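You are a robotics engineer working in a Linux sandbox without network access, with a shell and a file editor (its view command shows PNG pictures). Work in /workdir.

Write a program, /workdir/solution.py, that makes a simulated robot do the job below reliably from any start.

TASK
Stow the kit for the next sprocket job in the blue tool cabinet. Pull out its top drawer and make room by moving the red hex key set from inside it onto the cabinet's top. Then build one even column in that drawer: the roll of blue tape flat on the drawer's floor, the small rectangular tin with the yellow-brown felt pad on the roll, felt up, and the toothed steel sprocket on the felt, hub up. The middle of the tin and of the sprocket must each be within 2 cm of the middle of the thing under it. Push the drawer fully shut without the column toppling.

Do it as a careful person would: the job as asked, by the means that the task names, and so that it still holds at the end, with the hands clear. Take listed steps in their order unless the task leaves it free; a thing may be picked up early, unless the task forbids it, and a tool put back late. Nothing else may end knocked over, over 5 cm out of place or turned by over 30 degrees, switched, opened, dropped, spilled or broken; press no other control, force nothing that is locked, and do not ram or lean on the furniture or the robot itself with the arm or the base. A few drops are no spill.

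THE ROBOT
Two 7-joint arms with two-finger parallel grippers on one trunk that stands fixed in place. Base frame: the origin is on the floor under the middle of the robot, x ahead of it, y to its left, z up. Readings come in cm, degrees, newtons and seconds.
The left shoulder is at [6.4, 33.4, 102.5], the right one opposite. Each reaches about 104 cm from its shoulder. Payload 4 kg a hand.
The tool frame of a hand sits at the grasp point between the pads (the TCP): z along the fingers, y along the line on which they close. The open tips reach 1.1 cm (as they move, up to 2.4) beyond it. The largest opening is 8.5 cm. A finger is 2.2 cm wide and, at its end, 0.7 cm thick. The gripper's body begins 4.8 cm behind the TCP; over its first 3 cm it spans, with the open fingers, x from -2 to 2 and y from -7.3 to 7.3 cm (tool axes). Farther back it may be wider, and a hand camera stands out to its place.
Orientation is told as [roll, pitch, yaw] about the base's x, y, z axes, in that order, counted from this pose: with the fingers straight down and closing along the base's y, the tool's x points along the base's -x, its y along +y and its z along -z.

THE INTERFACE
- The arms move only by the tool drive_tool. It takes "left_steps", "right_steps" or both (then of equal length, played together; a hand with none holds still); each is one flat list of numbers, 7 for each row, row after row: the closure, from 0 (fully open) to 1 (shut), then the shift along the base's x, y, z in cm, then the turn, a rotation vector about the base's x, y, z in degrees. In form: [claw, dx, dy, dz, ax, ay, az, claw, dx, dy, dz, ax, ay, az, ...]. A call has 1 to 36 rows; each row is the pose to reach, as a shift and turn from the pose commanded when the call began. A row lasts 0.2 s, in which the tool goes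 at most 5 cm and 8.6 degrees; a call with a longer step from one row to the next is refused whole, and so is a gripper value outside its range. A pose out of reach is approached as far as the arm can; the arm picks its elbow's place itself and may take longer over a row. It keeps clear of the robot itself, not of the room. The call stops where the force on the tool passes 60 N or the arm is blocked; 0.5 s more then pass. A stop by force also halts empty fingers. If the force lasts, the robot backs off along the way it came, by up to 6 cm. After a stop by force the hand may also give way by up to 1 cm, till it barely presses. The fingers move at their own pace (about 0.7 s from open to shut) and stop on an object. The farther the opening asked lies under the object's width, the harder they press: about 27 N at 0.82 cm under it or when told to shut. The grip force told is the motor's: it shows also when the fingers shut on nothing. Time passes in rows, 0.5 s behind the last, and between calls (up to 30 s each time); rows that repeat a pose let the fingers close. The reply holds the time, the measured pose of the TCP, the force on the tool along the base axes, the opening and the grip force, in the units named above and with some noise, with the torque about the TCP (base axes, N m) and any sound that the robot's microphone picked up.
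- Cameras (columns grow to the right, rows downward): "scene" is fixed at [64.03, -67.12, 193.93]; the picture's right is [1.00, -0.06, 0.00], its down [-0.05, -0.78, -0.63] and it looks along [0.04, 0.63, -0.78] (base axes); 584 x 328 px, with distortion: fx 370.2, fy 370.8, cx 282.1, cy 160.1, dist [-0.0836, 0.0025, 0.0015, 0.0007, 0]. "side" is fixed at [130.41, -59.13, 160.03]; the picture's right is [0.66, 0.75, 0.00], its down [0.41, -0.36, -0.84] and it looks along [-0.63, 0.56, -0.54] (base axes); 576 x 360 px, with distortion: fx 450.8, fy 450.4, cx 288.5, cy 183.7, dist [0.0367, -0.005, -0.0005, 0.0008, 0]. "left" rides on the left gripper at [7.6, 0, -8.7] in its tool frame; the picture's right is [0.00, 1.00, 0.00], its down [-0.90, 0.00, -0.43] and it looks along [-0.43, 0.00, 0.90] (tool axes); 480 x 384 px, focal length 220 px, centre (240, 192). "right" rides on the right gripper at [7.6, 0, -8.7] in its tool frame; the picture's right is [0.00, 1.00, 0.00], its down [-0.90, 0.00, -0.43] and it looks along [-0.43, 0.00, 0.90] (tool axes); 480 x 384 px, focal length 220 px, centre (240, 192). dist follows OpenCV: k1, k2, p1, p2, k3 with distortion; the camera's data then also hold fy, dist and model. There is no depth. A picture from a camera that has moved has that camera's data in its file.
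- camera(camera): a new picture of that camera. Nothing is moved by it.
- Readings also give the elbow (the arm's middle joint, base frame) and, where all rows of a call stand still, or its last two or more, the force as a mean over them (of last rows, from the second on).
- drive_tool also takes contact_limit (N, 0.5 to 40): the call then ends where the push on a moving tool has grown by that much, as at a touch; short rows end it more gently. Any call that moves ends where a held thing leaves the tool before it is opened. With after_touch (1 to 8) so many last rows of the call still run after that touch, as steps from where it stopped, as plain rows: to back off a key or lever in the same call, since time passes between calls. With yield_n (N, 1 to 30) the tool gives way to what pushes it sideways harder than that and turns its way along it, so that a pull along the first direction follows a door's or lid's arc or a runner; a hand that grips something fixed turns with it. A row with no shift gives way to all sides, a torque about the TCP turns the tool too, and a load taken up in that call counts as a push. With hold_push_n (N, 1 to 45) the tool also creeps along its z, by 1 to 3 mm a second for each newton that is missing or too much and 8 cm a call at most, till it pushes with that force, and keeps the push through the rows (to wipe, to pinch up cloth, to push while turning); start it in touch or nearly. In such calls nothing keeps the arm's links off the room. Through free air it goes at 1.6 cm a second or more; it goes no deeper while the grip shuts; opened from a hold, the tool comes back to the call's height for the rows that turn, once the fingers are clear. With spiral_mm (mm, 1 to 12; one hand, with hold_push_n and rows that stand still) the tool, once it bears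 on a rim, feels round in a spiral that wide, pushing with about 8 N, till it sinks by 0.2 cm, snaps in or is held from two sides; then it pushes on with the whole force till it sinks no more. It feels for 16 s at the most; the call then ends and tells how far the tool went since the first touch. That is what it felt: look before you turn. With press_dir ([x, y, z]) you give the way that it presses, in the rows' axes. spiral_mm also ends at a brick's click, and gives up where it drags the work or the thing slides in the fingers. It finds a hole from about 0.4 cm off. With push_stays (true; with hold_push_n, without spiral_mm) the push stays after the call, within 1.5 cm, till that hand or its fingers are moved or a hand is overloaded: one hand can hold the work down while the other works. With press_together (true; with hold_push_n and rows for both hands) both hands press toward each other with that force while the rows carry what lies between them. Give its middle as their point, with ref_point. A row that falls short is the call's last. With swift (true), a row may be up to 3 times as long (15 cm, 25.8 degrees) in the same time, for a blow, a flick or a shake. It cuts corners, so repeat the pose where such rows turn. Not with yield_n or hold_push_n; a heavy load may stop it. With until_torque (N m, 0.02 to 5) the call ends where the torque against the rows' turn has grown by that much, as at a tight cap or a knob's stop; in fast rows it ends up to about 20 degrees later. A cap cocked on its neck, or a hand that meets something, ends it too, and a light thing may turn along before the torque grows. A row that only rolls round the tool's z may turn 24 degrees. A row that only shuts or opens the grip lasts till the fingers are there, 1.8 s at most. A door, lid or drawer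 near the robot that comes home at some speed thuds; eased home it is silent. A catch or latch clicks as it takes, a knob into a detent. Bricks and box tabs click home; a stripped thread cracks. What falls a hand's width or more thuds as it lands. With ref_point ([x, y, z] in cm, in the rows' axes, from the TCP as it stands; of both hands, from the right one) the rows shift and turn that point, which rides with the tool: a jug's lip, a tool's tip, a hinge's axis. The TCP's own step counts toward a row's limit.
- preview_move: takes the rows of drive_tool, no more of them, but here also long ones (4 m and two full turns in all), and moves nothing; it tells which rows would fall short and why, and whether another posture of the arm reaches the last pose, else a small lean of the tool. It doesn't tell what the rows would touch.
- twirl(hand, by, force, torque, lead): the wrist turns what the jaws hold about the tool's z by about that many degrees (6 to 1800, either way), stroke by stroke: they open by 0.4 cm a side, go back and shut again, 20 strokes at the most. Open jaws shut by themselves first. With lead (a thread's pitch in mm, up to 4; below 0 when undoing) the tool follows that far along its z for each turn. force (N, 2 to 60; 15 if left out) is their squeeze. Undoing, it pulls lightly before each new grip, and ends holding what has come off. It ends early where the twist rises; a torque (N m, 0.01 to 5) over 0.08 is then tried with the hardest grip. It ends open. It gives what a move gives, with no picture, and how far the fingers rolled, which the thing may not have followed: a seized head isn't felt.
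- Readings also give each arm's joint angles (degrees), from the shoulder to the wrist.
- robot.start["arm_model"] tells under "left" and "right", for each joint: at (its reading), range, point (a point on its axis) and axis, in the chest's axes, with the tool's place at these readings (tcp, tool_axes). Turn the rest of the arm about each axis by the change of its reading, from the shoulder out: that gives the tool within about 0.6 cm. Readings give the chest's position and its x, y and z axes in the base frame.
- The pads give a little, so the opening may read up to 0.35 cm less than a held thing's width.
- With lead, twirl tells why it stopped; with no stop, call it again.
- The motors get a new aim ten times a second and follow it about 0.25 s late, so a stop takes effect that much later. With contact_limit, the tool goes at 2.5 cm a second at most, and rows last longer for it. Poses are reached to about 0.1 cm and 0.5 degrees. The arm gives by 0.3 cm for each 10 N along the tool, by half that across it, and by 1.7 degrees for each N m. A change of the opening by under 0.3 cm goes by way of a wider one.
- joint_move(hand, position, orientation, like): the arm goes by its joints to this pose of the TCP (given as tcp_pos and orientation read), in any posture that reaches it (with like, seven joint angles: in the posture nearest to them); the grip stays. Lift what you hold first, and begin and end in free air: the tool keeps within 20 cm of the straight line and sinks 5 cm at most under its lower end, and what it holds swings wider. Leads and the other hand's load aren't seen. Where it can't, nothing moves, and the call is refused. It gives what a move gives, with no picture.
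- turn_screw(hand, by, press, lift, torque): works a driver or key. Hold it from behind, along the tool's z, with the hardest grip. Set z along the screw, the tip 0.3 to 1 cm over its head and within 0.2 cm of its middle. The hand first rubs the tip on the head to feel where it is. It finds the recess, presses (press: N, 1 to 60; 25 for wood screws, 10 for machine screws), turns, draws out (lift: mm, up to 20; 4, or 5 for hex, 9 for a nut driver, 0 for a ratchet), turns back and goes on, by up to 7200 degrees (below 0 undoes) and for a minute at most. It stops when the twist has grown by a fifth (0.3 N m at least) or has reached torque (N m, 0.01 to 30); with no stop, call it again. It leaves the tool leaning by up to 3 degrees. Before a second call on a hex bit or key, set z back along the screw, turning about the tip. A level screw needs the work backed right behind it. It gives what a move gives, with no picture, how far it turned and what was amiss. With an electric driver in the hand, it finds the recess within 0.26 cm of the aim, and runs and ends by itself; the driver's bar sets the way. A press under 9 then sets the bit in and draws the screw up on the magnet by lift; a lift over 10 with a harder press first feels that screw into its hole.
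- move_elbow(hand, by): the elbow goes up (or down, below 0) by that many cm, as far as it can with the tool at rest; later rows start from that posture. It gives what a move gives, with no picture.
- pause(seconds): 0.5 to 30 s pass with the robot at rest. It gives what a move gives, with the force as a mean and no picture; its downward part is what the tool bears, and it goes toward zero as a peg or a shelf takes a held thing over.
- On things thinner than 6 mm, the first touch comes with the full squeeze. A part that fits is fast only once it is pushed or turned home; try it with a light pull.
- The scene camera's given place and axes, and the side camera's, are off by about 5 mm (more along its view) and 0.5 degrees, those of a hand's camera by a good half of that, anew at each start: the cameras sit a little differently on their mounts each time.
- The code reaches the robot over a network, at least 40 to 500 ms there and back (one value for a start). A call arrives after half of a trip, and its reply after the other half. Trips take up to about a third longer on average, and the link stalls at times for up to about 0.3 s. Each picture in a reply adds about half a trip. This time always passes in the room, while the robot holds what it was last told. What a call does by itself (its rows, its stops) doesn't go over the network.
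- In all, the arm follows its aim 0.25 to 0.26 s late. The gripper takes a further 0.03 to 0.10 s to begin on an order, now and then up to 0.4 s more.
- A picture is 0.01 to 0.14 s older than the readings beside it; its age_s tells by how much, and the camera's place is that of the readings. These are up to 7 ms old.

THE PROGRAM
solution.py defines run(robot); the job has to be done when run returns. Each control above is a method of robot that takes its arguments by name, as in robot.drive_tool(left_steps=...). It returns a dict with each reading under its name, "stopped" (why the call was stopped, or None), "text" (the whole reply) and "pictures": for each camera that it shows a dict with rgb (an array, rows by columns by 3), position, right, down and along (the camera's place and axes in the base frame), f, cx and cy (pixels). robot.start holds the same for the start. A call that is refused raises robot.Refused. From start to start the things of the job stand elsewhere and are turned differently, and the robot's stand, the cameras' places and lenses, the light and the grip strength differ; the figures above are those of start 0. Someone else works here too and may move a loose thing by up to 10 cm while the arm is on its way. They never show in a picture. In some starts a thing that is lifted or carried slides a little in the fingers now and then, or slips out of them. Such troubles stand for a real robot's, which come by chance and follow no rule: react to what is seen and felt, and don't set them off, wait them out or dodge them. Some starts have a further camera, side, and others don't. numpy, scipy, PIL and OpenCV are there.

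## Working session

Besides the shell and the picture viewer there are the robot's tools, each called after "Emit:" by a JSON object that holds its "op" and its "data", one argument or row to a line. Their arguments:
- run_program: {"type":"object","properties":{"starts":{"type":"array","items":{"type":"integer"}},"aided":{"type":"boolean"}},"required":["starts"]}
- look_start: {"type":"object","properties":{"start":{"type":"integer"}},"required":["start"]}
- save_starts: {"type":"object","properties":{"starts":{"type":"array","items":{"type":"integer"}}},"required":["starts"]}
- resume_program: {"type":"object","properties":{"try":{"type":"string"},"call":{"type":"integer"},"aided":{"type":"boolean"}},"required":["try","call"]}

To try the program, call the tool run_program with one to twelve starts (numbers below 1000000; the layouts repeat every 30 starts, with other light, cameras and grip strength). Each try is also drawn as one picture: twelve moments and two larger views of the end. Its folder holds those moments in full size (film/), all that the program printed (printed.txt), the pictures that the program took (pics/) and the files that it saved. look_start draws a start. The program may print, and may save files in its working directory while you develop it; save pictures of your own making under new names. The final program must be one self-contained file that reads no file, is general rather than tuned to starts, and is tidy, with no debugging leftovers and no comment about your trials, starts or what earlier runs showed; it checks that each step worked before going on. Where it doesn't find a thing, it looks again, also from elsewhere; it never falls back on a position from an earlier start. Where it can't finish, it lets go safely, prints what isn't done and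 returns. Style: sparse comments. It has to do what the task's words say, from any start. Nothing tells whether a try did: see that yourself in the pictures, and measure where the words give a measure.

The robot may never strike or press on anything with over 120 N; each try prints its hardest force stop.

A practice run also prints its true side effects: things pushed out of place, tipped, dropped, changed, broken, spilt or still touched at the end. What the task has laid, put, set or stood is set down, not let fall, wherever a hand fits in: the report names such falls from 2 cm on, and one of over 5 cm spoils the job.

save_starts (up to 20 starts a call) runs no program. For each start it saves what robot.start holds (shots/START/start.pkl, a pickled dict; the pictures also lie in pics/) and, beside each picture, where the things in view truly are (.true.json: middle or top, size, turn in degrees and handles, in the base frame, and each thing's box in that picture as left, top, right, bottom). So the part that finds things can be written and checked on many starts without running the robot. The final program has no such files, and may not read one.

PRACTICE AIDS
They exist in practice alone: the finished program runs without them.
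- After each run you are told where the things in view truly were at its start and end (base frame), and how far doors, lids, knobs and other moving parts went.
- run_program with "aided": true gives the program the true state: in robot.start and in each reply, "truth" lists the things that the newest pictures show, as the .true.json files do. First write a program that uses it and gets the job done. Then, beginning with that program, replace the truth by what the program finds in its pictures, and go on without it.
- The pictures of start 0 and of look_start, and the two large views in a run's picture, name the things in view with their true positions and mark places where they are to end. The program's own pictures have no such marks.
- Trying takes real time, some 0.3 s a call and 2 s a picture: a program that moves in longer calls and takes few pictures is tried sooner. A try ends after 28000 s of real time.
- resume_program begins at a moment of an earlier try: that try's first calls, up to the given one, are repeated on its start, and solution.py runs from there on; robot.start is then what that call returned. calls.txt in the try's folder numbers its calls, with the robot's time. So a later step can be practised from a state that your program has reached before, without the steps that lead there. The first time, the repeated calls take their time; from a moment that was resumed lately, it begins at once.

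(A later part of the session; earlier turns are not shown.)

```bash
cd /workdir && sed -n 560,1110p solution.py
```

```text
def tooth_match(light, seen, cell):
    """How plainly a ring of teeth shows round each cell, and how much of that ring is in sight."""
    a, b = plane_grid(4.6, 4.6, cell)
    ring = np.exp(-((np.hypot(a, b) - 3.87) / .27) ** 2)
    wave = TEETH * np.arctan2(b, a)
    smooth = [cv2.GaussianBlur(image, (0, 0), .5 / cell) for image in (light * seen, seen)]
    detail = (light - smooth[0] / np.maximum(smooth[1], .01)) * seen
    strength = np.hypot(correlate(detail, ring * np.cos(wave)), correlate(detail, ring * np.sin(wave))) / ring.sum()
    return strength, correlate(seen, ring) / ring.sum()


def lacks_hub(view, sprocket):
    """Whether the sprocket is as light as its disc where the dark hub should be."""
    radii = np.array([2., 3.])[:, None, None]
    rings = sprocket.pos + sprocket.kind.face * UP + radii * heading(np.arange(0, 360, 10.))
    (hub, disc), clear = (view.camera.look_up(image, rings) for image in (view.light, view.clear))
    contrast = (disc - hub)[clear.min(0) > .99]
    return len(contrast) > 15 and np.percentile(contrast, 70) < .2


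class Patch:
    """A level patch of the room as one view shows it, in cells along the cabinet's axes."""

    def __init__(self, view, cabinet, middle, half, cell, covers=(), margin=.2):
        self.view, self.cabinet, self.cell = view, cabinet, cell
        a, b = plane_grid(half[0] + 9, half[1] + 9, cell)
        self.points = middle + a[..., None] * cabinet.out + b[..., None] * cabinet.side
        self.inside = (np.abs(a) <= half[0]) & (np.abs(b) <= half[1])
        clear = view.clear * view.camera.unhidden([solid(thing, margin) for thing in covers])
        self.seen = view.camera.look_up(clear, self.points) * cabinet.shows(self.points, view.camera.position)
        self.eye = cabinet.local(view.camera.position) - cabinet.local(middle)

    def slant(self):
        return np.hypot(*self.eye[:2]) / max(self.eye[2], .1)

    def peak(self, fit):
        return np.unravel_index(np.argmax(np.where(self.inside, fit, -np.inf)), fit.shape)

    def bare_metal(self, light):
        """Where the patch is colourless and much lighter than the surface round about."""
        coloured = self.view.camera.look_up(np.maximum(self.view.yellow, self.view.blue), self.points)
        ground = np.median(light[self.seen > .99]) if self.seen.max() > .99 else 0.
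        return ramp(light - ground, .2, .45) * (1 - coloured)

    def best(self, thing, yaws, strict):
        """The place and turn at which the thing fits best; if strict, missing colour counts against it."""
        kind = thing.kind
        image = self.view.camera.look_up(getattr(self.view, kind.colour), self.points)
        if thing.name == SPROCKET:
            strength, share = tooth_match(image, self.seen, self.cell)
            i = self.peak(strength)
            match = 8 * strength[i] / max(share[i], .6)
            return replace(thing, pos=self.points[i] - kind.face * UP, match=match, seen=share[i])
        if thing.overturned:
            image = self.bare_metal(image)
        depth = np.linspace(0, kind.face, 7)[:, None, None] / self.eye[2]
        a, b = (x + (x - eye) * depth for x, eye in zip(plane_grid(8.5, 8.5, self.cell), self.eye))
        shown, found = image * self.seen, []
        for yaw in yaws:
            colour, border = pattern(thing, *turned(a, b, yaw - self.cabinet.facing))
            fit = correlate(shown, 2. * colour - .5 * border)
            fit = cv2.GaussianBlur(fit - correlate(self.seen, .9 * colour) if strict else fit, (0, 0), 1.2)
            i = self.peak(fit)
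            found.append((fit[i], i, yaw, colour, border))
        _, i, yaw, colour, border = max(found, key=lambda entry: entry[0])
        window = tuple(slice(j - n // 2, j + n // 2 + 1) for j, n in zip(i, colour.shape))
        shown, seen = shown[window], self.seen[window]
        within, around = (shown[mask].sum() / max(seen[mask].sum(), 1) for mask in (colour, border))
        return replace(thing, pos=self.points[i] - kind.face * UP, yaw=yaw, match=within - around,
                       seen=seen[colour].mean())


def follow(view, cabinet, thing, covers):
    """The best match for the thing close to where it is believed to be."""
    kind = thing.kind
    for reach, cell, steps in ((2.5, .2, np.arange(-12, 13, 3)), (.5, .1, np.arange(-2, 3))):
        patch = Patch(view, cabinet, thing.pos + kind.face * UP, (reach, reach), cell, covers)
        thing = patch.best(thing, thing.yaw + steps if kind.half else (0.,), True)
    return thing


def detect(view, cabinet, name, middle, half, covers):
    """The best match for the thing with its underside level with `middle`, within `half` of that."""
    def search(thing):
        patch = Patch(view, cabinet, middle + thing.kind.face * UP, half, .2 if name == SPROCKET else .3, covers)
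        rough = patch.best(thing, np.arange(0, 180, 10.) if thing.kind.half else (0.,), False)
        return follow(view, cabinet, rough, covers)

    upright = search(Thing(name, middle))
    if name == TAPE or name == SPROCKET and not lacks_hub(view, upright):
        return upright
    upset = search(Thing(name, middle, upset=True))
    if name == TIN and min(upset.match, upset.seen) < .8:
        return upright
    return upset if name == SPROCKET or upset.match > upright.match + .1 else upright


def strangers(view, cabinet, known, earlier):
    """Whatever else stands on the cabinet's top: what this view shows, and the earlier finds out of its sight."""
    patch = Patch(view, cabinet, cabinet.at(0, 0, TOP_Z + 1.6), (MAT_U, MAT_V), .25, known, margin=.9)
    eye = view.camera.position
    for z in (TOP_Z, RIM_Z):
        u, v, _ = cabinet.local(eye + (patch.points - eye) * (eye[2] - z) / patch.eye[2]).transpose(2, 0, 1)
        patch.seen *= (np.abs(u) < MAT_U - .5) & (np.abs(v) < MAT_V - .5)
    steep = flat_distance(patch.points, eye) < 1.1 * patch.eye[2]
    seen = cv2.erode((steep & (patch.seen > .99)).astype(np.float32), np.ones((3, 3)))
    light = view.camera.look_up(view.light, patch.points)
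    mat = cv2.GaussianBlur(light * seen, (0, 0), 8) / np.maximum(cv2.GaussianBlur(seen, (0, 0), 8), .01)
    odd = cv2.GaussianBlur(np.abs(light - mat) * seen, (0, 0), 3)
    found = [thing for thing in earlier if seen[flat_distance(patch.points, thing.pos) < 2].min(initial=1) == 0]
    blobs, count = ndimage.label(odd > .09)
    for blob in (blobs == i + 1 for i in range(count)):
        if odd[blob].max() > .14:
            spot = np.average(patch.points[blob], 0, odd[blob] ** 2)
            new = Thing(OTHER, np.r_[spot[:2], TOP_Z], seen=seen[flat_distance(patch.points, spot) < 2.5].mean())
            same = [thing for thing in found if flat_distance(thing.pos, spot) < 4]
            found = [thing for thing in found if flat_distance(thing.pos, spot) >= 4]
            found.append(max([new, *same], key=lambda thing: thing.seen))
    return found


class Body:
    """The robot's controls, with the newest readings."""

    def __init__(self, robot):
        self.robot, self.state = robot, robot.start
        self.arms = {hand: Arm(robot.start, hand) for hand in HANDS}
        self.aim = {hand: self.pose(hand) for hand in HANDS}
        self.closure = {hand: float(np.clip(1 - self.gap(hand) / MAX_GAP, 0, 1)) for hand in HANDS}

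    def pose(self, hand):
        R = Rotation.from_euler('xyz', self.state[f'{hand}_orientation'], degrees=True).as_matrix()
        return np.array(self.state[f'{hand}_tcp_pos']), R @ FINGERS_DOWN

    def joints(self, hand):
        return np.array(self.state[f'{hand}_joint angles'])

    def gap(self, hand):
        return self.state[f'{hand}_grip_width']

    def force(self, hand):
        return np.array(self.state[f'{hand}_contact_force'])

    def drive(self, hand, rows, **options):
        steps = [float(x) for row in rows for x in (self.closure[hand], *row)]
        self.state = self.robot.drive_tool(**{f'{hand}_steps': steps}, **options)
        p, R = self.aim[hand]
        p, R = p + rows[-1, :3], turn(rows[-1, 3:]) @ R
        astray = np.linalg.norm(p - self.pose(hand)[0]) > .7 + np.linalg.norm(self.force(hand)) / 10
        self.aim[hand] = self.pose(hand) if self.state['stopped'] or astray else (p, R)
        return self.state['stopped']

    def move(self, hand, p, R=None, speed=16., eased=True, **options):
        """Straight move, in as many calls as it takes. Tells why it stopped, if it did."""
        while True:
            p0, R0 = self.aim[hand]
            whole = np.r_[p - p0, np.zeros(3) if R is None else turn_between(R0, R)]
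            rows = max(np.linalg.norm(whole[:3]) / (.2 * speed), np.linalg.norm(whole[3:]) / 8.)
            rows = max(1, int(np.ceil(rows * (np.pi / 2 if eased else 1))))
            calls = int(np.ceil(rows / 34))
            shares = np.linspace(0, 1, int(np.ceil(rows / calls)) + 1)[1:]
            if eased:
                shares = (1 - np.cos(np.pi * shares)) / 2
            stopped = self.drive(hand, np.r_[shares, 1.][:, None] * whole / calls, **options)
            if stopped or calls == 1:
                return stopped

    def reach(self, hand, p, R=None, **options):
        """A move through free air, which has to arrive."""
        for _ in range(2):
            stopped = self.move(hand, p, R, **options)
            if np.linalg.norm(self.pose(hand)[0] - p) < 1:
                return
            if stopped:
                break
        raise Trouble(f'the {hand} hand did not arrive ({stopped or "out of reach"})')

    def feel(self, hand, p, limit, speed=1.5):
        """Creep toward p; true if something was touched on the way."""
        return bool(self.move(hand, p, speed=speed, eased=False, contact_limit=limit))

    def open(self, hand, gap):
        self.closure[hand] = 1 - gap / MAX_GAP
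        if abs(self.gap(hand) - gap) > .2:
            self.drive(hand, np.zeros((2, 6)))

    def shut(self, hand):
        self.closure[hand] = 1.
        self.drive(hand, np.zeros((4, 6)))
        return self.gap(hand)

    def swing(self, hand, q, depth=0):
        """Joint move to the posture q, in halves if the robot will not take it whole."""
        p, R, _, _ = self.arms[hand].forward(q)
        angles = Rotation.from_matrix(R[0] @ FINGERS_DOWN).as_euler('xyz', degrees=True)
        try:
            self.state = self.robot.joint_move(hand=hand, position=p[0].tolist(), orientation=angles.tolist(),
                                               like=q.tolist())
            self.aim[hand] = self.pose(hand) if self.state['stopped'] else (p[0], R[0])
        except self.robot.Refused as refusal:
            if depth == 2:
                raise Trouble(f'the {hand} arm cannot change its posture ({refusal})')
            self.swing(hand, (self.joints(hand) + q) / 2, depth + 1)
            self.swing(hand, q, depth + 1)
        if self.state['stopped']:
            raise Trouble(f'the {hand} arm was stopped ({self.state["stopped"]})')

    def picture(self, camera):
        reply = self.robot.camera(camera=camera)
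        return reply['pictures'][camera]


SAFE_Z = 108.        # a hand changes posture no lower than this
CARRY_Z = 100.7      # underside of a carried thing
MEETING_Z = 110.     # middle of a thing that is passed from hand to hand
HOVER, NEAR = 11.5, 3.5
FIRST_PULL, HANDLE_GAP, FRONT_GAP, PUSH_GAP = 9., 6., 8., 2.
FRONT_MIDDLE, FRONT_WIDTH, FRONT_Z = (INNER_FRONT + LIP_U) / 2, LIP_U - INNER_FRONT, 92.6
PUSH_U = LIP_U + 1.1  # the TCP when the side of the fingers touches the lip


@dataclass
class Plan:
    hand: str
    posture: np.ndarray
    p: np.ndarray
    R: np.ndarray
    merit: float
    target: np.ndarray = None
    shown: np.ndarray = None


@dataclass
class HandOver:
    taker: str
    posture: np.ndarray
    poses: dict
    hold: tuple
    merit: float


def best_plan(plans, what):
    plans = [plan for plan in plans if np.isfinite(plan.merit)]
    if not plans:
        raise Trouble(f'no arm can {what}')
    return max(plans, key=lambda plan: plan.merit)


def likeness(p, R, earlier, scale):
    """How much the poses resemble those of the earlier plans."""
    return sum(np.exp(-np.sum((p - plan.p) ** 2, 1) / scale ** 2 - np.sum(turn_between(R, plan.R) ** 2, 1) / 900)
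               for plan in earlier)


def hover_over(p, R):
    return p + HOVER * (UP - .6 * R[..., 2] * [1, 1, 0])


def lifted(p, z):
    p = np.array(p, float)
    p[..., 2] = np.maximum(p[..., 2], z)
    return p


def in_sight(eye, clear, cabinet, p, R, points):
    """How well the hand's camera shows each point, from each pose of the hand."""
    lens = p + R @ eye.position
    local = (points - p[:, None]) @ R
    rays = points - lens[:, None]
    depth = np.maximum((local - eye.position) @ eye.axes[:, 2], 1)
    steepness = -rays[..., 2] / np.linalg.norm(rays, axis=-1)
    sharp = ramp(eye.focal[0] / depth * steepness, 2.5, 4.2) * ramp(steepness, .5, .7)
    return eye.look_up(clear, local) * sharp * cabinet.shows(points, lens[:, None])


def plan_look(arms, eyes, cabinet, things, points, wanted, earlier):
    """A new pose from which a hand's camera shows as many of the wanted points as it can."""
    middle = np.average(points, 0, wanted)
    aims = middle + np.array([(0, 0, 0), (9, 9, 0), (9, -9, 0), (-9, 9, 0), (-9, -9, 0)])
    aim, yaw, tilt, distance = choices(range(len(aims)), np.arange(0, 360, 30), (-20, 0, 20, 40), (22, 31, 40))
    R = top_down(yaw, tilt)
    plans = []
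    for hand, eye in eyes.items():
        p = lifted(aims[aim.astype(int)] - distance[:, None] * R[..., 2] - R @ eye.position, SAFE_Z)
        trial = Trial(arms[hand], arms[hand].posture(p, R), cabinet, things).go(p, R, MAX_GAP)
        clear = cv2.erode(eye.unhidden(hand_solids(MAX_GAP)), np.ones((41, 41)), borderValue=0)
        shown = in_sight(eye, clear, cabinet, p, R, points)
        merit = np.where(trial.room > 2, trial.merit(), -np.inf) + 4 * shown @ wanted / wanted.sum()
        merit -= likeness(p, R, earlier, 8.)
        i = np.argmax(merit)
        plans.append(Plan(hand, trial.first[i], p[i], R[i], merit[i], shown=shown[i]))
    return best_plan(plans, 'get a view of the cabinet')


def plan_handle(arms, cabinet, failed):
    """A level pinch on the handle's lip, for the first stretch of the pull."""
    v, yaw, roll, flip = choices(np.linspace(-25, 25, 11), (-40, -30, -15, 0, 15, 30, 40), (-1, 1), (0, 1))
    z = heading(cabinet.facing + 180 + yaw)
    R = tool_frame(z, roll[:, None] * UP)
    p = cabinet.at(cabinet.pulled + LIP_U + .3, v, LIP_Z)
    pulled = replace(cabinet, pulled=FIRST_PULL)
    end = p + (FIRST_PULL - cabinet.pulled) * cabinet.out
    plans = []
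    for hand, arm in arms.items():
        start = lifted(p - 5 * z, SAFE_Z)
        trial = Trial(arm, arm.posture(start, R, flip), cabinet).go(start, R, MAX_GAP)
        trial.go(p - 5 * z, R, HANDLE_GAP, 2).go(p, R, HANDLE_GAP).go(end, R, HANDLE_GAP, 1, pulled)
        trial.go(end - 5 * z, R, HANDLE_GAP, 1, pulled).go(lifted(end - 5 * z, SAFE_Z), R, HANDLE_GAP, 2, pulled)
        merit = trial.merit() - (yaw / 60) ** 2 - np.abs(v) / 150 - np.abs(trial.first[:, 4:7:2]).sum(1) / 3000
        merit -= likeness(p, R, failed, 6.)
        i = np.argmax(merit)
        plans.append(Plan(hand, trial.first[i], p[i], R[i], merit[i]))
    return best_plan(plans, 'reach the handle')


def plan_slide(arms, cabinet, things, failed, push):
    """Fingers down at the drawer's front: clamped on it to pull it out, or side-on against the lip to push it in."""
    v, about, tilt = choices(np.linspace(-24, 24, 13), (0, 180) if push else (-90, 90), (0, 15, 30))
    R = top_down(cabinet.facing + about, tilt)
    gap, to = (PUSH_GAP, 0.) if push else (FRONT_GAP, cabinet.free_pull())
    p = cabinet.at(cabinet.pulled + (PUSH_U if push else FRONT_MIDDLE), v, FRONT_Z)
    lead = 2.5 * cabinet.out * push
    plans = []
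    for hand, arm in arms.items():
        start = lifted(p + lead, SAFE_Z)
        trial = Trial(arm, arm.posture(start, R), cabinet, things).go(start, R, gap).go(p + lead, R, gap, 2)
        for pulled in np.linspace(cabinet.pulled, to, 5)[1:]:
            moved = replace(cabinet, pulled=pulled)
            end = p + (pulled - cabinet.pulled) * cabinet.out
            trial.go(end, R, gap, 1, moved)
        trial.go(lifted(end + lead, SAFE_Z), R, gap, 2, moved)
        merit = trial.merit() - tilt / 40 - np.abs(v) / 100 - likeness(p, R, failed, 6.)
        i = np.argmax(merit)
        plans.append(Plan(hand, trial.first[i], p[i], R[i], merit[i]))
    return best_plan(plans, 'reach the front of the drawer')


def grasps(thing):
    """TCP poses that take the thing, and how awkward each is."""
    kind = thing.kind
    round_about, tilts = np.arange(0, 360, 15), (-15, 0, 15, 25, 35, 45)
    if thing.name == TAPE:
        yaw, tilt, side = choices(round_about, tilts, (-1, 1))
        shift, awkward = TAPE_WALL_MIDDLE * side[:, None] * heading(yaw - 90), 0
    elif thing.name == SPROCKET:
        yaw, tilt = choices(round_about, tilts)
        shift, awkward = 0, 0
    else:
        places = (-2, 2) if thing.overturned else (-1.5, 0, 1.5)
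        yaw, tilt, along = choices((thing.yaw, thing.yaw + 180), tilts, places)
        shift, awkward = along[:, None] * heading(yaw), np.abs(along) / 5
    R, t = top_down(yaw, tilt), np.radians(tilt)[:, None]
    pad = thing.pos + shift + (kind.tips + np.cos(t) + 1.1 * np.abs(np.sin(t))) * UP
    return pad - (tip_reach(kind.grip) - 1) * R[..., 2], R, awkward + np.abs(tilt) / 50


def set_downs(trial, thing, p, R, targets):
    """Ways to set down, level, a thing that is held at the poses p, R: which hold, where, TCP pose, and merit."""
    gap = thing.kind.gap
    hold, goal, spin = choices(range(len(p)), range(len(targets)), np.arange(-160, 161, 20))
    hold, goal = hold.astype(int), targets[goal.astype(int)]
    spun = turn(spin[:, None] * UP)
    p, R = goal + (spun @ (p[hold] - thing.pos)[..., None])[..., 0], spun @ R[hold]
    trial = trial.subset(hold).go(p + (CARRY_Z - goal[:, 2:]) * UP, R, gap, 4)
    trial.go(p, R, gap, 2).go(lifted(hover_over(p, R), SAFE_Z), R, MAX_GAP, 2)
    return hold, goal, p, R, trial.merit() - np.abs(spin) / 500 - flat_distance(goal, thing.pos) / 300


def plan_transfer(arms, cabinet, thing, others, targets, failed):
    """The best way to take the thing so that it can be set down at one of the targets."""
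    gap = thing.kind.gap
    p, R, awkward = grasps(thing)
    awkward = awkward + likeness(p, R, failed, 2.)
    sheltered = thing.in_drawer and cabinet.local(solid(thing))[:, 0].min() < HALF_U + .8
    plans = []
    for hand, arm in {} if sheltered else arms.items():
        hover = hover_over(p, R)
        trial = Trial(arm, arm.posture(lifted(hover, SAFE_Z), R), cabinet, others)
        trial.go(lifted(hover, SAFE_Z), R, MAX_GAP).go(hover, R, MAX_GAP).go(p + NEAR * UP, R, MAX_GAP).go(p, R, gap)
        trial.go(p + (CARRY_Z - thing.pos[2]) * UP, R, gap, 2)
        merit = trial.merit() - awkward
        short = np.array([i for i in np.argsort(-merit)[:14] if np.isfinite(merit[i])], int)
        if len(short):
            hold, _, _, _, merit = set_downs(trial.subset(short), thing, p[short], R[short], targets)
            merit -= awkward[short[hold]]
            i = short[hold[np.argmax(merit)]]
            plans.append(Plan(hand, trial.first[i], p[i], R[i], merit.max()))
    return best_plan(plans, f'carry the {thing.name}')


def plan_set_down(hand, trial, thing, p, R, targets):
    _, goal, p, R, merit = set_downs(trial, thing, p[None], R[None], targets)
    i = np.argmax(merit)
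    return best_plan([Plan(hand, None, p[i], R[i], merit[i], goal[i])], f'set down the {thing.name}')


def plan_peek(trial, eye, clear, plan):
    """Where, on the way to setting a thing down, the hand's camera sees past it to the target."""
    cabinet = trial.cabinet
    way, distance = choices(np.arange(0, 360, 30), (0, 5, 9, 13))
    shift = distance[:, None] * heading(way)
    over = plan.p + (CARRY_Z - plan.target[2]) * UP
    R = np.broadcast_to(plan.R, (len(way), 3, 3))
    trial = trial.subset(np.zeros(len(way), int)).go(over + shift, R, MAX_GAP, 4).go(over, R, MAX_GAP)
    u, v, _ = cabinet.local(plan.target + shift).T
    above = (np.abs(v) < INNER_HALF - 5) & (u > 6 - HALF_U) & (u < cabinet.pulled + INNER_FRONT - 6)
    shown = in_sight(eye, clear, cabinet, over + shift, R, plan.target + 4.5 * heading(np.arange(0, 360, 20)))
    merit = np.where(above, trial.merit() / 4 + np.minimum(shown.mean(1), .8) - distance / 50, -np.inf)
    return over + shift[np.argmax(merit)]


def hand_gap(first, second):
    """Least distance between two hands, each given by TCP poses and an opening."""
    (a, ra), (b, rb) = ((p[..., None, :] + spheres[:, :3] @ np.swapaxes(R, -1, -2), spheres[:, 3])
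                        for p, R, gap in (first, second) for spheres in [hand_spheres(gap)])
    return (np.linalg.norm(a[..., :, None, :] - b[..., None, :, :], axis=-1) - ra[:, None] - rb).min((-1, -2))


def meeting(p, R, thing, middle, toward):
    """Poses of a hand that has the thing at `middle` by the grip p, R and lays it over `toward` the other hand."""
    laid, middle = turn(90 * np.cross(toward, UP)), np.broadcast_to(middle, p.shape)
    offset = p - thing.pos - thing.kind.height / 2 * UP
    at, level = middle + (laid @ offset[..., None])[..., 0], middle + offset
    level[..., 2] = CARRY_Z + (p - thing.pos)[..., 2]
    return dict(meet=(at, laid @ R), back=(at - 7 * (laid @ R)[..., 2], laid @ R),
                away=(middle - 20 * toward + 4 * UP, R), level=(level, R))


def plan_hand_over(arms, giver, trial, thing, p, R):
    """Two hands facing each other over the cabinet, so that the second gets the thing by its other side."""
    taker, = set(HANDS) - {giver}
    spots = np.linspace(column_spot(arms, trial.cabinet), trial.cabinet.centre, 5)
    spot, way, spin = choices(range(len(spots)), (-40, -20, 0, 20, 40), np.arange(-150, 181, 30))
    middle, spun = lifted(spots[spot.astype(int)], MEETING_Z), turn(spin[:, None] * UP)
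    toward = heading(azimuth(middle) + way + 90 * np.sign(arms[taker].shoulder[1]))
    give = meeting(thing.pos + spun @ (p - thing.pos), spun @ R, thing, middle, toward)
    trial = trial.subset(np.zeros(len(spin), int))
    for pose in ('meet', 'back', 'away', 'meet', 'level'):
        trial.go(*give[pose], MAX_GAP, 4)
    worth = trial.merit() - np.abs(spin) / 500
    handy = worth + 2 * np.sum(unit(arms[taker].shoulder - middle) * toward, 1)
    plans = []
    for j in [j for j in np.argsort(-handy)[:20] if np.isfinite(worth[j])]:
        flipped = replace(thing, upset=not thing.upset, yaw=2 * azimuth(toward[j]) - thing.yaw - spin[j])
        p, R, awkward = grasps(flipped)
        take = meeting(p, R, flipped, middle[j], -toward[j])
        other = Trial(arms[taker], arms[taker].posture(*take['away']), trial.cabinet, trial.things)
        for pose in ('away', 'back', 'meet', 'level'):
            other.go(*take[pose], flipped.kind.gap, 3)
        apart = hand_gap((*(x[j] for x in give['meet']), MAX_GAP), (*take['meet'], flipped.kind.gap))
        merit = np.where(apart > .3, worth[j] + other.merit() - 2 * awkward + np.minimum(apart, 1), -np.inf)
        i = np.argmax(merit)
        poses = {hand: {pose: (ps[k], Rs[k]) for pose, (ps, Rs) in all_poses.items()}
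                 for hand, all_poses, k in ((giver, give, j), (taker, take, i))}
        hold = (flipped.pos - p[i]) @ R[i], heading(flipped.yaw) @ R[i]
        plans.append(HandOver(taker, other.first[i], poses, hold, merit[i]))
    return best_plan(plans, f'turn the {thing.name} over')


def room_at(spots, thing, others):
    """The gap that the thing would have to the nearest of the others at its level."""
    gaps = [flat_distance(spots, other.pos) - other.kind.radius - thing.kind.radius
            for other in others if other.in_drawer == (spots[..., 2].min() < FRONT_TOP)]
    return np.min(gaps + [np.full(spots.shape[:-1], 10.)], 0)


def strain_at(spots, arms):
    return np.maximum(np.min([flat_distance(spots, arm.shoulder) for arm in arms.values()], 0) - 50, 0) / 2


def plan_drag(arms, cabinet, thing, others, failed):
    """Shut fingertips on top of a thing that cannot be taken where it is, to draw it into the open."""
    kind = thing.kind
    way, distance = choices(np.arange(0, 360, 20), (5, 9, 13))
    shifts = distance[:, None] * heading(way)
    u, v, _ = cabinet.local(thing.pos + shifts).T
    drawer = HALF_U, cabinet.pulled + INNER_FRONT, INNER_HALF
    back, front, side = drawer if thing.in_drawer else (-MAT_U, MAT_U, MAT_V)
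    margin = np.minimum.reduce([u - back, front - u, side - np.abs(v)])
    passing = room_at(thing.pos + np.linspace(.3, 1, 5)[:, None, None] * shifts, thing, others).min(0)
    worth = np.minimum(room_at(thing.pos + shifts, thing, others), margin - 4) - strain_at(thing.pos + shifts, arms)
    free = (margin > kind.radius + .5) & (passing > min(room_at(thing.pos, thing, others), .5))
    shifts = shifts[[i for i in np.argsort(distance / 6 - worth) if free[i]][:3]]

    spots = {TAPE: TAPE_WALL_MIDDLE * heading(np.arange(0, 360, 45)), SPROCKET: np.zeros((1, 3))}.get(
        thing.name, np.array([-3., 0, 3.])[:, None] * heading(thing.yaw))
    spot, shift, yaw, tilt = choices(range(len(spots)), range(len(shifts)), np.arange(0, 360, 20), (0, 20, 35, 50))
    spot, shift = spots[spot.astype(int)], shifts[shift.astype(int)]
    R = top_down(yaw, tilt)
    z = R[..., 2]
    p = thing.pos + spot + (kind.height + 1.1 * np.sin(np.radians(tilt)))[:, None] * UP - tip_reach(0) * z
    plans = []
    for hand, arm in arms.items() if len(shifts) else ():
        start = lifted(p - 9 * z, SAFE_Z)
        trial = Trial(arm, arm.posture(start, R), cabinet, others).go(start, R, 0).go(p - 9 * z, R, 0)
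        trial.go(p, R, 0, 3).go(p + shift, R, 0, 2).go(p + shift - 4 * z, R, 0)
        trial.go(lifted(p + shift - 4 * z, SAFE_Z), R, 0, 2)
        merit = trial.merit() - tilt / 100 - np.linalg.norm(spot, axis=1) / 10 - likeness(p, R, failed, 2.)
        i = np.argmax(merit)
        plans.append(Plan(hand, trial.first[i], p[i], R[i], merit[i], p[i] + shift[i]))
    return best_plan(plans, f'get at the {thing.name}')


def parked(arm, cabinet):
    """A posture with the hand up and out to the side."""
    outward = np.sign(arm.shoulder[1])
    swing, radius = choices((85, 70, 100, 55), (30, 25))
    p = lifted(arm.shoulder + radius[:, None] * heading(outward * swing), 119.)
    R = top_down(outward * swing, np.full(len(p), 10.))
    trial = Trial(arm, arm.posture(p, R), cabinet).go(p, R, MAX_GAP)
    return trial.first[np.argmax(trial.merit() - np.arange(len(p)) / 50)]


def column_spot(arms, cabinet):
    """A place on the open drawer's floor, clear of its walls and handy for both arms."""
    spots = cabinet.at((HALF_U + INNER_FRONT + cabinet.pulled) / 2 + 1, np.linspace(-14, 14, 15), FLOOR_Z)
    strain = sum((flat_distance(spots, arm.shoulder) - 45) ** 2 for arm in arms.values())
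    return spots[np.argmin(strain)]


def free_spots(arms, cabinet, thing, others, count=6):
    """Places on the cabinet's top in easy reach, with room all round."""
    spots = cabinet.at(*choices(np.arange(-12, 12.1, 2), np.arange(-23, 23.1, 2)), TOP_Z)
    room = room_at(spots, thing, others)
    merit = np.where(room > 2, room - strain_at(spots, arms) - flat_distance(spots, thing.pos) / 30, -np.inf)
    found = []
    while len(found) < count and np.isfinite(merit.max()):
        found.append(spots[np.argmax(merit)])
        merit[flat_distance(spots, found[-1]) < 5] = -np.inf
    if not found:
        raise Trouble('no room is left on the top of the cabinet')
    return np.array(found)


def overlap(a, b):
    """Whether the two things would take up the same space."""
    cores = [min(kind.half or [kind.radius]) for kind in (a.kind, b.kind)]
    return flat_distance(a.pos, b.pos) < sum(cores) - 2.5 and min(a.top[2], b.top[2]) > max(a.pos[2], b.pos[2]) + 1


class Scene:
    """What is known of the cabinet and the things, kept up to date from the pictures of the hands."""

    def __init__(self, cabinet):
        self.cabinet, self.things, self.others = cabinet, {}, []
        self.last_in_drawer = {KEYS: True}

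    def forget(self, name):
        if name in self.things:
```

```bash
cd /workdir && sed -n 1110,1620p solution.py
```

```text
        if name in self.things:
            self.last_in_drawer[name] = self.things.pop(name).in_drawer

    def besides(self, name=None, places=()):
        """Everything but the named thing and what it rests on at these places."""
        return [thing for thing in (*self.things.values(), *self.others) if thing.name != name and not any(
            flat_distance(thing.pos, place) < 5 and thing.top[2] < place[2] + .3 for place in places)]

    def covers(self, name, z):
        return [thing for thing in self.besides(name) if thing.top[2] > z + KINDS[name].face + .5]

    def areas(self):
        """Middle and half size of the surfaces that things may lie on."""
        cabinet = self.cabinet
        areas = [(cabinet.at(1, 0, TOP_Z), (MAT_U - .5, MAT_V - 1.5))]
        if cabinet.pulled > FIRST_PULL + 1:
            back, front = HALF_U - 7, cabinet.pulled + INNER_FRONT - 1.5
            areas.append((cabinet.at((back + front) / 2, 0, FLOOR_Z), ((front - back) / 2, INNER_HALF - 1.5)))
        return areas

    def slide(self, pulled):
        for name, thing in self.things.items():
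            if thing.in_drawer:
                self.things[name] = replace(thing, pos=thing.pos + (pulled - self.cabinet.pulled) * self.cabinet.out)
        self.cabinet.pulled = pulled

    def notice(self, view, held=None):
        """Look for the missing things, and check from the top down those that the view should show."""
        known = sorted(self.things.values(), key=lambda thing: -thing.top[2])
        for name in (*COLUMN, KEYS):
            if name not in self.things:
                self.seek(view, name)
        for thing in known:
            name, covers = thing.name, self.covers(thing.name, thing.pos[2])
            patch = Patch(view, self.cabinet, thing.pos + thing.kind.face * UP, (0, 0), .2, covers)
            if patch.slant() > 1.3 or patch.best(thing, [thing.yaw], True).seen < .4:
                continue
            found = follow(view, self.cabinet, thing, covers)
            if found.match > PLAIN_MATCH and found.seen > .3:
                self.things[name] = found
            elif name != held:
                self.forget(name)
                self.seek(view, name)
        self.others = strangers(view, self.cabinet, list(self.things.values()), self.others)

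    def seek(self, view, name):
        """Search the surfaces, the tops of the known things, and the heights of a pile in the drawer."""
        areas = self.areas()
        places = [(*area, 1.) for area in areas]
        places += [(thing.top, (thing.kind.radius + 1,) * 2, 1.) for thing in self.things.values()]
        if name in COLUMN and self.last_in_drawer.get(name):
            heights = np.cumsum([KINDS[below].height for below in COLUMN[:COLUMN.index(name)]])
            places += [(middle + height * UP, half, .9) for middle, half in areas[1:] for height in heights]
        best = 0, None
        for middle, half, trust in places:
            covers = [thing for thing in self.covers(name, middle[2]) if thing.name != OTHER]
            found = detect(view, self.cabinet, name, middle, half, covers)
            inside = (np.abs(self.cabinet.local(found.pos) - self.cabinet.local(middle))[:2] < np.add(half, 1)).all()
            possible = inside and not any(overlap(found, thing) for thing in self.things.values())
            if possible and found.match > PLAIN_MATCH and found.seen > .55 and trust * found.match > best[0]:
                best = trust * found.match, found
        if best[1]:
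            self.things[name] = best[1]
            self.others = [thing for thing in self.others if room_at(thing.pos, thing, best[1:]) > 0]


class Job:
    def __init__(self, robot):
        self.body = Body(robot)
        self.arms = self.body.arms
        self.given_eyes = {hand: Camera.of(robot.start['pictures'][hand]).seen_from(*self.body.pose(hand))
                           for hand in HANDS}
        self.eyes, self.mounts = dict(self.given_eyes), {}
        self.scene = None
        self.active = set(HANDS)  # the hands that are not parked
        self.hold = None          # hand, name, and the thing's place and heading in the tool frame
        self.viewpoints = []      # plans of the looks so far
        self.failed = []          # plans that did not work
        self.misses = Counter()   # grips that failed in a row, for each thing
        self.unsettled = {KEYS}   # things that have yet to be set down by hand
        self.steps_done = 0

    @property
    def cabinet(self):
        return self.scene.cabinet

    def run(self):
        self.find_cabinet()
        for _ in range(3):
            self.open_drawer()
            self.arrange()
            if self.shut_drawer():
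                return
        raise Trouble('the drawer does not shut')

    # Moving about

    def rise(self, hand):
        p, _ = self.body.aim[hand]
        if p[2] < SAFE_Z - .5:
            self.body.reach(hand, lifted(p, SAFE_Z))

    def park(self, hand):
        if hand in self.active:
            self.rise(hand)
            self.body.swing(hand, parked(self.arms[hand], self.cabinet))
            self.active.discard(hand)

    def begin(self, plan, gap=MAX_GAP):
        for hand in self.active - {plan.hand}:
            self.park(hand)
        self.rise(plan.hand)
        self.active.add(plan.hand)
        self.body.swing(plan.hand, plan.posture)
        self.body.open(plan.hand, gap)
        return plan.hand

    def trial(self, hand, obstacles):
        return Trial(self.arms[hand], [self.body.joints(hand)], self.cabinet, obstacles)

    # Looking

    def view(self, name, picture=None):
        clear = self.eyes[name].unhidden(hand_solids(self.body.gap(name))) if name in HANDS else None
        view = View(name, picture or self.body.picture(name), clear)
        view.camera = view.given.shifted(self.mounts.get(name, np.zeros(6)))
        return view

    def look(self, hand):
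        self.scene.notice(self.view(hand), self.hold and self.hold[1])

    def survey(self, areas, hands):
        """Bring a camera to one new pose after another over the areas; tells the hand and the share still unseen."""
        points = np.concatenate([middle + 2 * UP + np.outer(a, self.cabinet.out) + np.outer(b, self.cabinet.side)
                                 for middle, half in areas
                                 for a, b in [choices(*(np.arange(3 - h, h - 2.9, 4.) for h in half))]])
        wanted = np.ones(len(points))
        for allowed in hands:
            plan = plan_look(self.arms, {hand: self.eyes[hand] for hand in allowed}, self.cabinet,
                             self.scene.besides(), points, wanted, self.viewpoints)
            self.viewpoints.append(plan)
            wanted *= 1 - .95 * plan.shown
            yield self.begin(plan), wanted.mean()

    def locate(self, name):
        """Look for the thing on the top and in the drawer, first where it was last."""
        areas = self.scene.areas()
        for where in (areas[::-1] if self.scene.last_in_drawer.get(name) else areas) * 2:
            for hand, unseen in self.survey([where], [HANDS] * 4):
                self.look(hand)
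                if name in self.scene.things or self.next_move()[0] != name:
                    return
                if unseen < .03:
                    break
        raise Trouble(f'the {name} is nowhere to be seen')

    def find_cabinet(self):
        """Find the cabinet, how the cameras sit on the hands, and what stands on the top."""
        pictures = self.body.state['pictures']
        views = [self.view(name, picture) for name, picture in pictures.items()]
        for lean in (0, 15, 15):
            if lean:
                for hand in HANDS:
                    p, R = self.body.aim[hand]
                    self.body.reach(hand, p + [3, 0, 4], turn([0, -lean, 0]) @ R)
                views = [self.view(name) for name in pictures]
            cabinet, _, support = fit_cabinet(views, rough_cabinet(views))
            if support > 80:
                break
        else:
            raise Trouble('the cabinet is nowhere to be seen')
        self.scene = Scene(cabinet)
        close = []
        for hand, unseen in self.survey(self.scene.areas(), [HANDS[:1], HANDS[1:], HANDS, HANDS]):
            close.append(self.view(hand))
            if len(close) > 1 and unseen < .08:
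                break
        self.scene.cabinet, self.mounts, _ = fit_cabinet(views + close, cabinet)
        self.eyes = {hand: eye.shifted(self.mounts[hand]) for hand, eye in self.given_eyes.items()}
        for view in close:
            self.scene.notice(view)

    # The drawer

    def open_drawer(self):
        for _ in range(5):
            if self.cabinet.pulled < FIRST_PULL - .5:
                self.pull_by_handle()
            elif self.cabinet.pulled < self.cabinet.free_pull() - 2:
                self.pull_by_front()
            else:
                return
        raise Trouble('the drawer does not come out')

    def pull(self, plan, to, width):
        """Shut the fingers on the drawer and draw it out, as far as it follows them."""
        body, hand, out = self.body, plan.hand, self.cabinet.out
        if abs(body.shut(hand) - width) < .8:
            start, way = body.aim[hand][0], to - self.cabinet.pulled
            if not body.move(hand, start + max(way - 2, 0) * out, speed=7):
                body.feel(hand, start + way * out, 15, speed=2.5)
            self.scene.slide(self.cabinet.pulled + (body.aim[hand][0] - start) @ out)
        if self.cabinet.pulled < to - .5:
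            self.failed.append(plan)

    def pull_by_handle(self):
        plan = plan_handle(self.arms, self.cabinet, self.failed)
        hand, back = self.begin(plan, HANDLE_GAP), -5 * plan.R[:, 2]
        self.body.reach(hand, plan.p + back, plan.R)
        self.body.feel(hand, plan.p, 8, speed=2.5)
        self.pull(plan, FIRST_PULL, LIP_HEIGHT)
        self.body.open(hand, HANDLE_GAP)
        self.body.reach(hand, self.body.aim[hand][0] + back)

    def pull_by_front(self):
        plan = plan_slide(self.arms, self.cabinet, self.scene.besides(), self.failed, push=False)
        hand = self.begin(plan, FRONT_GAP)
        self.body.reach(hand, plan.p + NEAR * UP, plan.R)
        self.body.feel(hand, plan.p, 6, speed=2.5)
        self.pull(plan, self.cabinet.free_pull(), FRONT_WIDTH)
        self.body.open(hand, FRONT_GAP)

    def shut_drawer(self):
        """Ease the drawer home after a last look at the column; true if it went all the way."""
        body, cabinet = self.body, self.cabinet
        on_top = [thing for thing in self.scene.besides() if not thing.in_drawer]
        plan = plan_slide(self.arms, cabinet, on_top, self.failed, push=True)
        hand, home = self.begin(plan, PUSH_GAP), plan.p - cabinet.pulled * cabinet.out
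        self.look(hand)
        if self.next_move()[0]:
            return False
        body.reach(hand, plan.p + 2.5 * cabinet.out, plan.R)
        resting = body.force(hand)
        body.move(hand, plan.p - cabinet.out, speed=2.5)
        met = body.feel(hand, home + 3 * cabinet.out, 18, speed=2.5)
        for depth in (1.4, 2.2):
            met = met or body.feel(hand, home - depth * cabinet.out, 20, speed=1.2)
            met = met or (body.force(hand) - resting) @ cabinet.out > 14
        self.scene.slide(max((body.pose(hand)[0] - home) @ cabinet.out, 0))
        body.reach(hand, body.aim[hand][0] + 2.5 * cabinet.out)
        return met and cabinet.pulled < .7

    # The things

    def place_for(self, name):
        """Where the thing belongs in the column, or None while what goes under it is not in its place."""
        spot = column_spot(self.arms, self.cabinet)
        for below in COLUMN[:COLUMN.index(name)]:
            thing = self.scene.things.get(below)
            if thing is None or not self.is_at(thing, spot):
                return None
            spot = thing.top
        return spot

    def is_at(self, thing, spot):
        near = flat_distance(thing.pos, spot) < (5 if thing.name == TAPE else 1)
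        return near and abs(thing.pos[2] - spot[2]) < .5 and not thing.upset and thing.name not in self.unsettled

    def next_move(self):
        """The thing to move next, and whether it goes into the column rather than onto the top."""
        things = self.scene.things
        if KEYS not in things or KEYS in self.unsettled or abs(things[KEYS].pos[2] - TOP_Z) > .5:
            return KEYS, False
        for i, name in enumerate(COLUMN):
            if name in things and self.is_at(things[name], self.place_for(name)):
                continue
            in_the_way = [other for other in things.values()
                          if other.name in COLUMN[i + 1:] and abs(other.pos[2] - TOP_Z) > .5]
            return (max(in_the_way, key=lambda other: other.pos[2]).name, False) if in_the_way else (name, True)
        return None, False

    def arrange(self):
        """Move one thing after another till the key set is on the top and the column stands."""
        for _ in range(32):
            name, to_column = self.next_move()
            self.steps_done = {KEYS: 1, None: 3}.get(name, 2)
            if name is None:
                return
            if name not in self.scene.things:
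                self.locate(name)
                continue
            try:
                self.shift(name, to_column)
            except Trouble as trouble:
                print(f'Trying again: {trouble}.')
                if not self.hold:
                    self.scene.forget(name)
                self.let_go()
        raise Trouble('things keep ending up out of place')

    def targets(self, name, to_column):
        spot = self.place_for(name) if to_column else None
        if spot is not None:
            return spot[None]
        return free_spots(self.arms, self.cabinet, self.scene.things[name], self.scene.besides(name))

    def shift(self, name, to_column):
        thing, targets = self.scene.things[name], self.targets(name, to_column)
        obstacles = self.scene.besides(name, [thing.pos, *targets])
        plan = None
        if self.misses[name] < 2:
            with suppress(Trouble):
                plan = plan_transfer(self.arms, self.cabinet, thing, obstacles, targets, self.failed)
        if plan is None:
            self.misses[name] = 0
            self.drag(thing)
        elif self.take(plan, thing):
            if to_column and thing.overturned:
                self.turn_over()
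            self.put(to_column and not self.held().overturned)

    def unmoved(self, thing):
        """The thing as just seen, provided it still lies about where it did."""
        now = self.scene.things.get(thing.name)
        if now and now.upset == thing.upset:
            if np.linalg.norm(now.pos - thing.pos) < 1.2 and abs(wrap(now.yaw - thing.yaw, 180)) < 7:
                return now

    def drag(self, thing):
        body = self.body
        plan = plan_drag(self.arms, self.cabinet, thing, self.scene.besides(thing.name, [thing.pos]), self.failed)
        hand, z = self.begin(plan), plan.R[:, 2]
        self.look(hand)
        now = self.unmoved(thing)
        if now:
            p = plan.p + now.pos - thing.pos
            self.failed.append(plan)
            body.open(hand, 0)
            body.reach(hand, p - 9 * z, plan.R)
            body.reach(hand, p - 2.5 * z)
            if body.feel(hand, p + 2.5 * z, 2, speed=1):
                body.move(hand, body.aim[hand][0] + plan.target - plan.p, speed=3, eased=False, hold_push_n=4,
                          press_dir=[0, 0, -1])
            body.move(hand, body.aim[hand][0] - 4 * z)
            self.rise(hand)
            body.open(hand, MAX_GAP)
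            self.scene.forget(thing.name)
            self.look(hand)

    def take(self, plan, planned):
        """Grip the thing, following it by eye on the way down; false if it has gone elsewhere or was missed."""
        body, name, kind = self.body, planned.name, planned.kind
        hand, p, R = self.begin(plan), plan.p, plan.R
        hover = hover_over(p, R)
        for stand_off in (hover - p, NEAR * UP):
            body.reach(hand, p + stand_off, R)
            self.look(hand)
            thing = self.unmoved(planned)
            if not thing:
                body.reach(hand, hover)
                return False
            spin = turn(wrap(thing.yaw - planned.yaw, 180) * UP)
            p, R = thing.pos + spin @ (plan.p - planned.pos), spin @ plan.R
        if self.trial(hand, self.scene.besides(name, [thing.pos])).go(p, R, kind.gap).room[0] > 0:
            body.reach(hand, p + NEAR * UP, R)
            body.open(hand, kind.gap)
            body.feel(hand, p, 5, speed=2)
            if body.aim[hand][0][2] < p[2] + .8 and abs(body.shut(hand) - kind.grip) < .7:
                self.note_hold(hand, thing)
                self.unsettled.add(name)
                self.misses[name] = 0
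                return True
            body.open(hand, kind.gap)
        print(f'Trying again: the {name} was not gripped.')
        self.failed.append(plan)
        self.misses[name] += 1
        self.scene.forget(name)
        self.withdraw(hand)
        return False

    def withdraw(self, hand):
        p, R = self.body.aim[hand]
        self.body.reach(hand, p + NEAR * UP, speed=8)
        self.body.open(hand, MAX_GAP)
        self.body.reach(hand, hover_over(p, R))
        self.look(hand)

    def note_hold(self, hand, thing):
        p, R = self.body.aim[hand]
        self.hold = hand, thing.name, (thing.pos - p) @ R, heading(thing.yaw) @ R

    def held(self):
        """The held thing, where the hand has it now."""
        hand, name, offset, along = self.hold
        p, R = self.body.aim[hand]
        thing = self.scene.things[name]
        self.scene.things[name] = replace(thing, pos=p + R @ offset, yaw=azimuth(R @ along) if thing.kind.half else 0.)
        return self.scene.things[name]

    def still_holds(self):
        return self.body.gap(self.hold[0]) > self.held().kind.grip - 1

    def carry(self, hand, p, R, look=False):
        stopped = self.body.move(hand, p, R, speed=11)
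        name = self.held().name
        if stopped or not self.still_holds():
            raise Trouble(f'the {name} did not arrive ({stopped or "it slipped"})')
        if look:
            self.look(hand)
            self.note_hold(hand, self.scene.things[name])

    def lift(self, hand):
        p, R = self.body.aim[hand]
        self.carry(hand, p + (CARRY_Z - self.held().pos[2]) * UP, R)
        return self.body.aim[hand]

    def turn_over(self):
        """Pass the held thing to the other hand, which takes it by its far side."""
        body, (keeper, name) = self.body, self.hold[:2]
        p, R = self.lift(keeper)
        plan = plan_hand_over(self.arms, keeper, self.trial(keeper, self.scene.besides(name)), self.held(), p, R)
        other, flipped = plan.taker, replace(self.held(), upset=not self.held().upset)
        self.carry(keeper, *plan.poses[keeper]['meet'])
        self.active.add(other)
        body.swing(other, plan.posture)
        body.open(other, flipped.kind.gap)
        body.reach(other, *plan.poses[other]['back'])
        touched = body.feel(other, plan.poses[other]['meet'][0], 4, speed=2)
        if not touched and abs(body.shut(other) - flipped.kind.grip) < .7:
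            keeper, other = other, keeper
            self.hold, self.scene.things[name] = (keeper, name, *plan.hold), flipped
        else:
            print(f'Trying again: the {name} was not passed on.')
        body.open(other, MAX_GAP)
        for pose in ('back', 'away'):
            body.reach(other, *plan.poses[other][pose], speed=10)
        self.park(other)
        self.carry(keeper, *plan.poses[keeper]['level'])

    def put(self, to_column):
        """Carry the held thing to its place, after a look at that place, and set it down there."""
        body, scene, (hand, name) = self.body, self.scene, self.hold[:2]
        for _ in range(4):
            p, R = self.lift(hand)
            targets = self.targets(name, to_column)
            trial = self.trial(hand, scene.besides(name, targets))
            plan = plan_set_down(hand, trial, self.held(), p, R, targets)
            hidden = hand_solids(body.gap(hand)) + [(solid(self.held(), .2) - p) @ R]
            self.carry(hand, plan_peek(trial, self.eyes[hand], self.eyes[hand].unhidden(hidden), plan), plan.R, True)
            for height in (CARRY_Z - plan.target[2], NEAR, NEAR):
                target = self.checked(name, plan.target, to_column)
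                if target is None:
                    break
                p = target - plan.R @ self.hold[2]
                coming_down = height == NEAR and body.aim[hand][0][2] > p[2] + NEAR + .3
                self.carry(hand, p + height * UP, plan.R, look=coming_down)
            if target is not None and self.set_down(hand, p, target):
                return
        raise Trouble(f'the {name} found no place to rest')

    def checked(self, name, target, to_column):
        """The target as the newest pictures have it, or None if it has gone or is not free."""
        spot = self.place_for(name) if to_column and target[2] < TOP_Z else target
        if spot is not None and flat_distance(spot, target) < 1.5:
            others = [thing for thing in self.scene.besides(name) if thing.top[2] > spot[2] + .3]
            if room_at(spot, self.scene.things[name], others) > 0:
                return spot

    def set_down(self, hand, p, target):
        body, name = self.body, self.hold[1]
        touched = body.feel(hand, p - 1.2 * UP, 3, speed=1.2)
        if touched and self.still_holds() and body.aim[hand][0][2] > p[2] + .5:
            body.feel(hand, p, 10, speed=1)
        if not self.still_holds():
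            raise Trouble(f'the {name} slipped')
        if not touched or body.aim[hand][0][2] > p[2] + 1.8:
            return False
        self.scene.things[name] = replace(self.held(), pos=target)
        self.unsettled.discard(name)
        self.hold = None
        body.open(hand, self.scene.things[name].kind.gap)
        self.withdraw(hand)
        return True

    def let_go(self):
        """Set down whatever is still in a hand, right where it is, and lift the hands clear."""
        body = self.body
        if self.hold:
            hand, name = self.hold[:2]
            body.drive(hand, np.zeros((3, 6)))
            if self.still_holds():
                body.feel(hand, body.aim[hand][0] + (FLOOR_Z - 1 - self.held().pos[2]) * UP, 3, speed=2)
            body.open(hand, self.held().kind.gap)
            self.hold = None
            self.scene.forget(name)
            self.withdraw(hand)
        for hand in self.active:
            if body.closure[hand] == 1:
                body.open(hand, FRONT_GAP)
            self.rise(hand)


STEPS = ('pull out the top drawer', 'move the hex key set onto the top', 'build the column', 'shut the drawer')


def run(robot):
    job = Job(robot)
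    try:
        job.run()
    except Exception as trouble:
        print(f'Stopped: {trouble}.')
        print('Not done:', '; '.join(STEPS[job.steps_done:]))
    try:
        if job.scene:
            job.let_go()
            for hand in HANDS:
                job.park(hand)
    except Exception as trouble:
        print(f'The hands may not be clear: {trouble}.')
```

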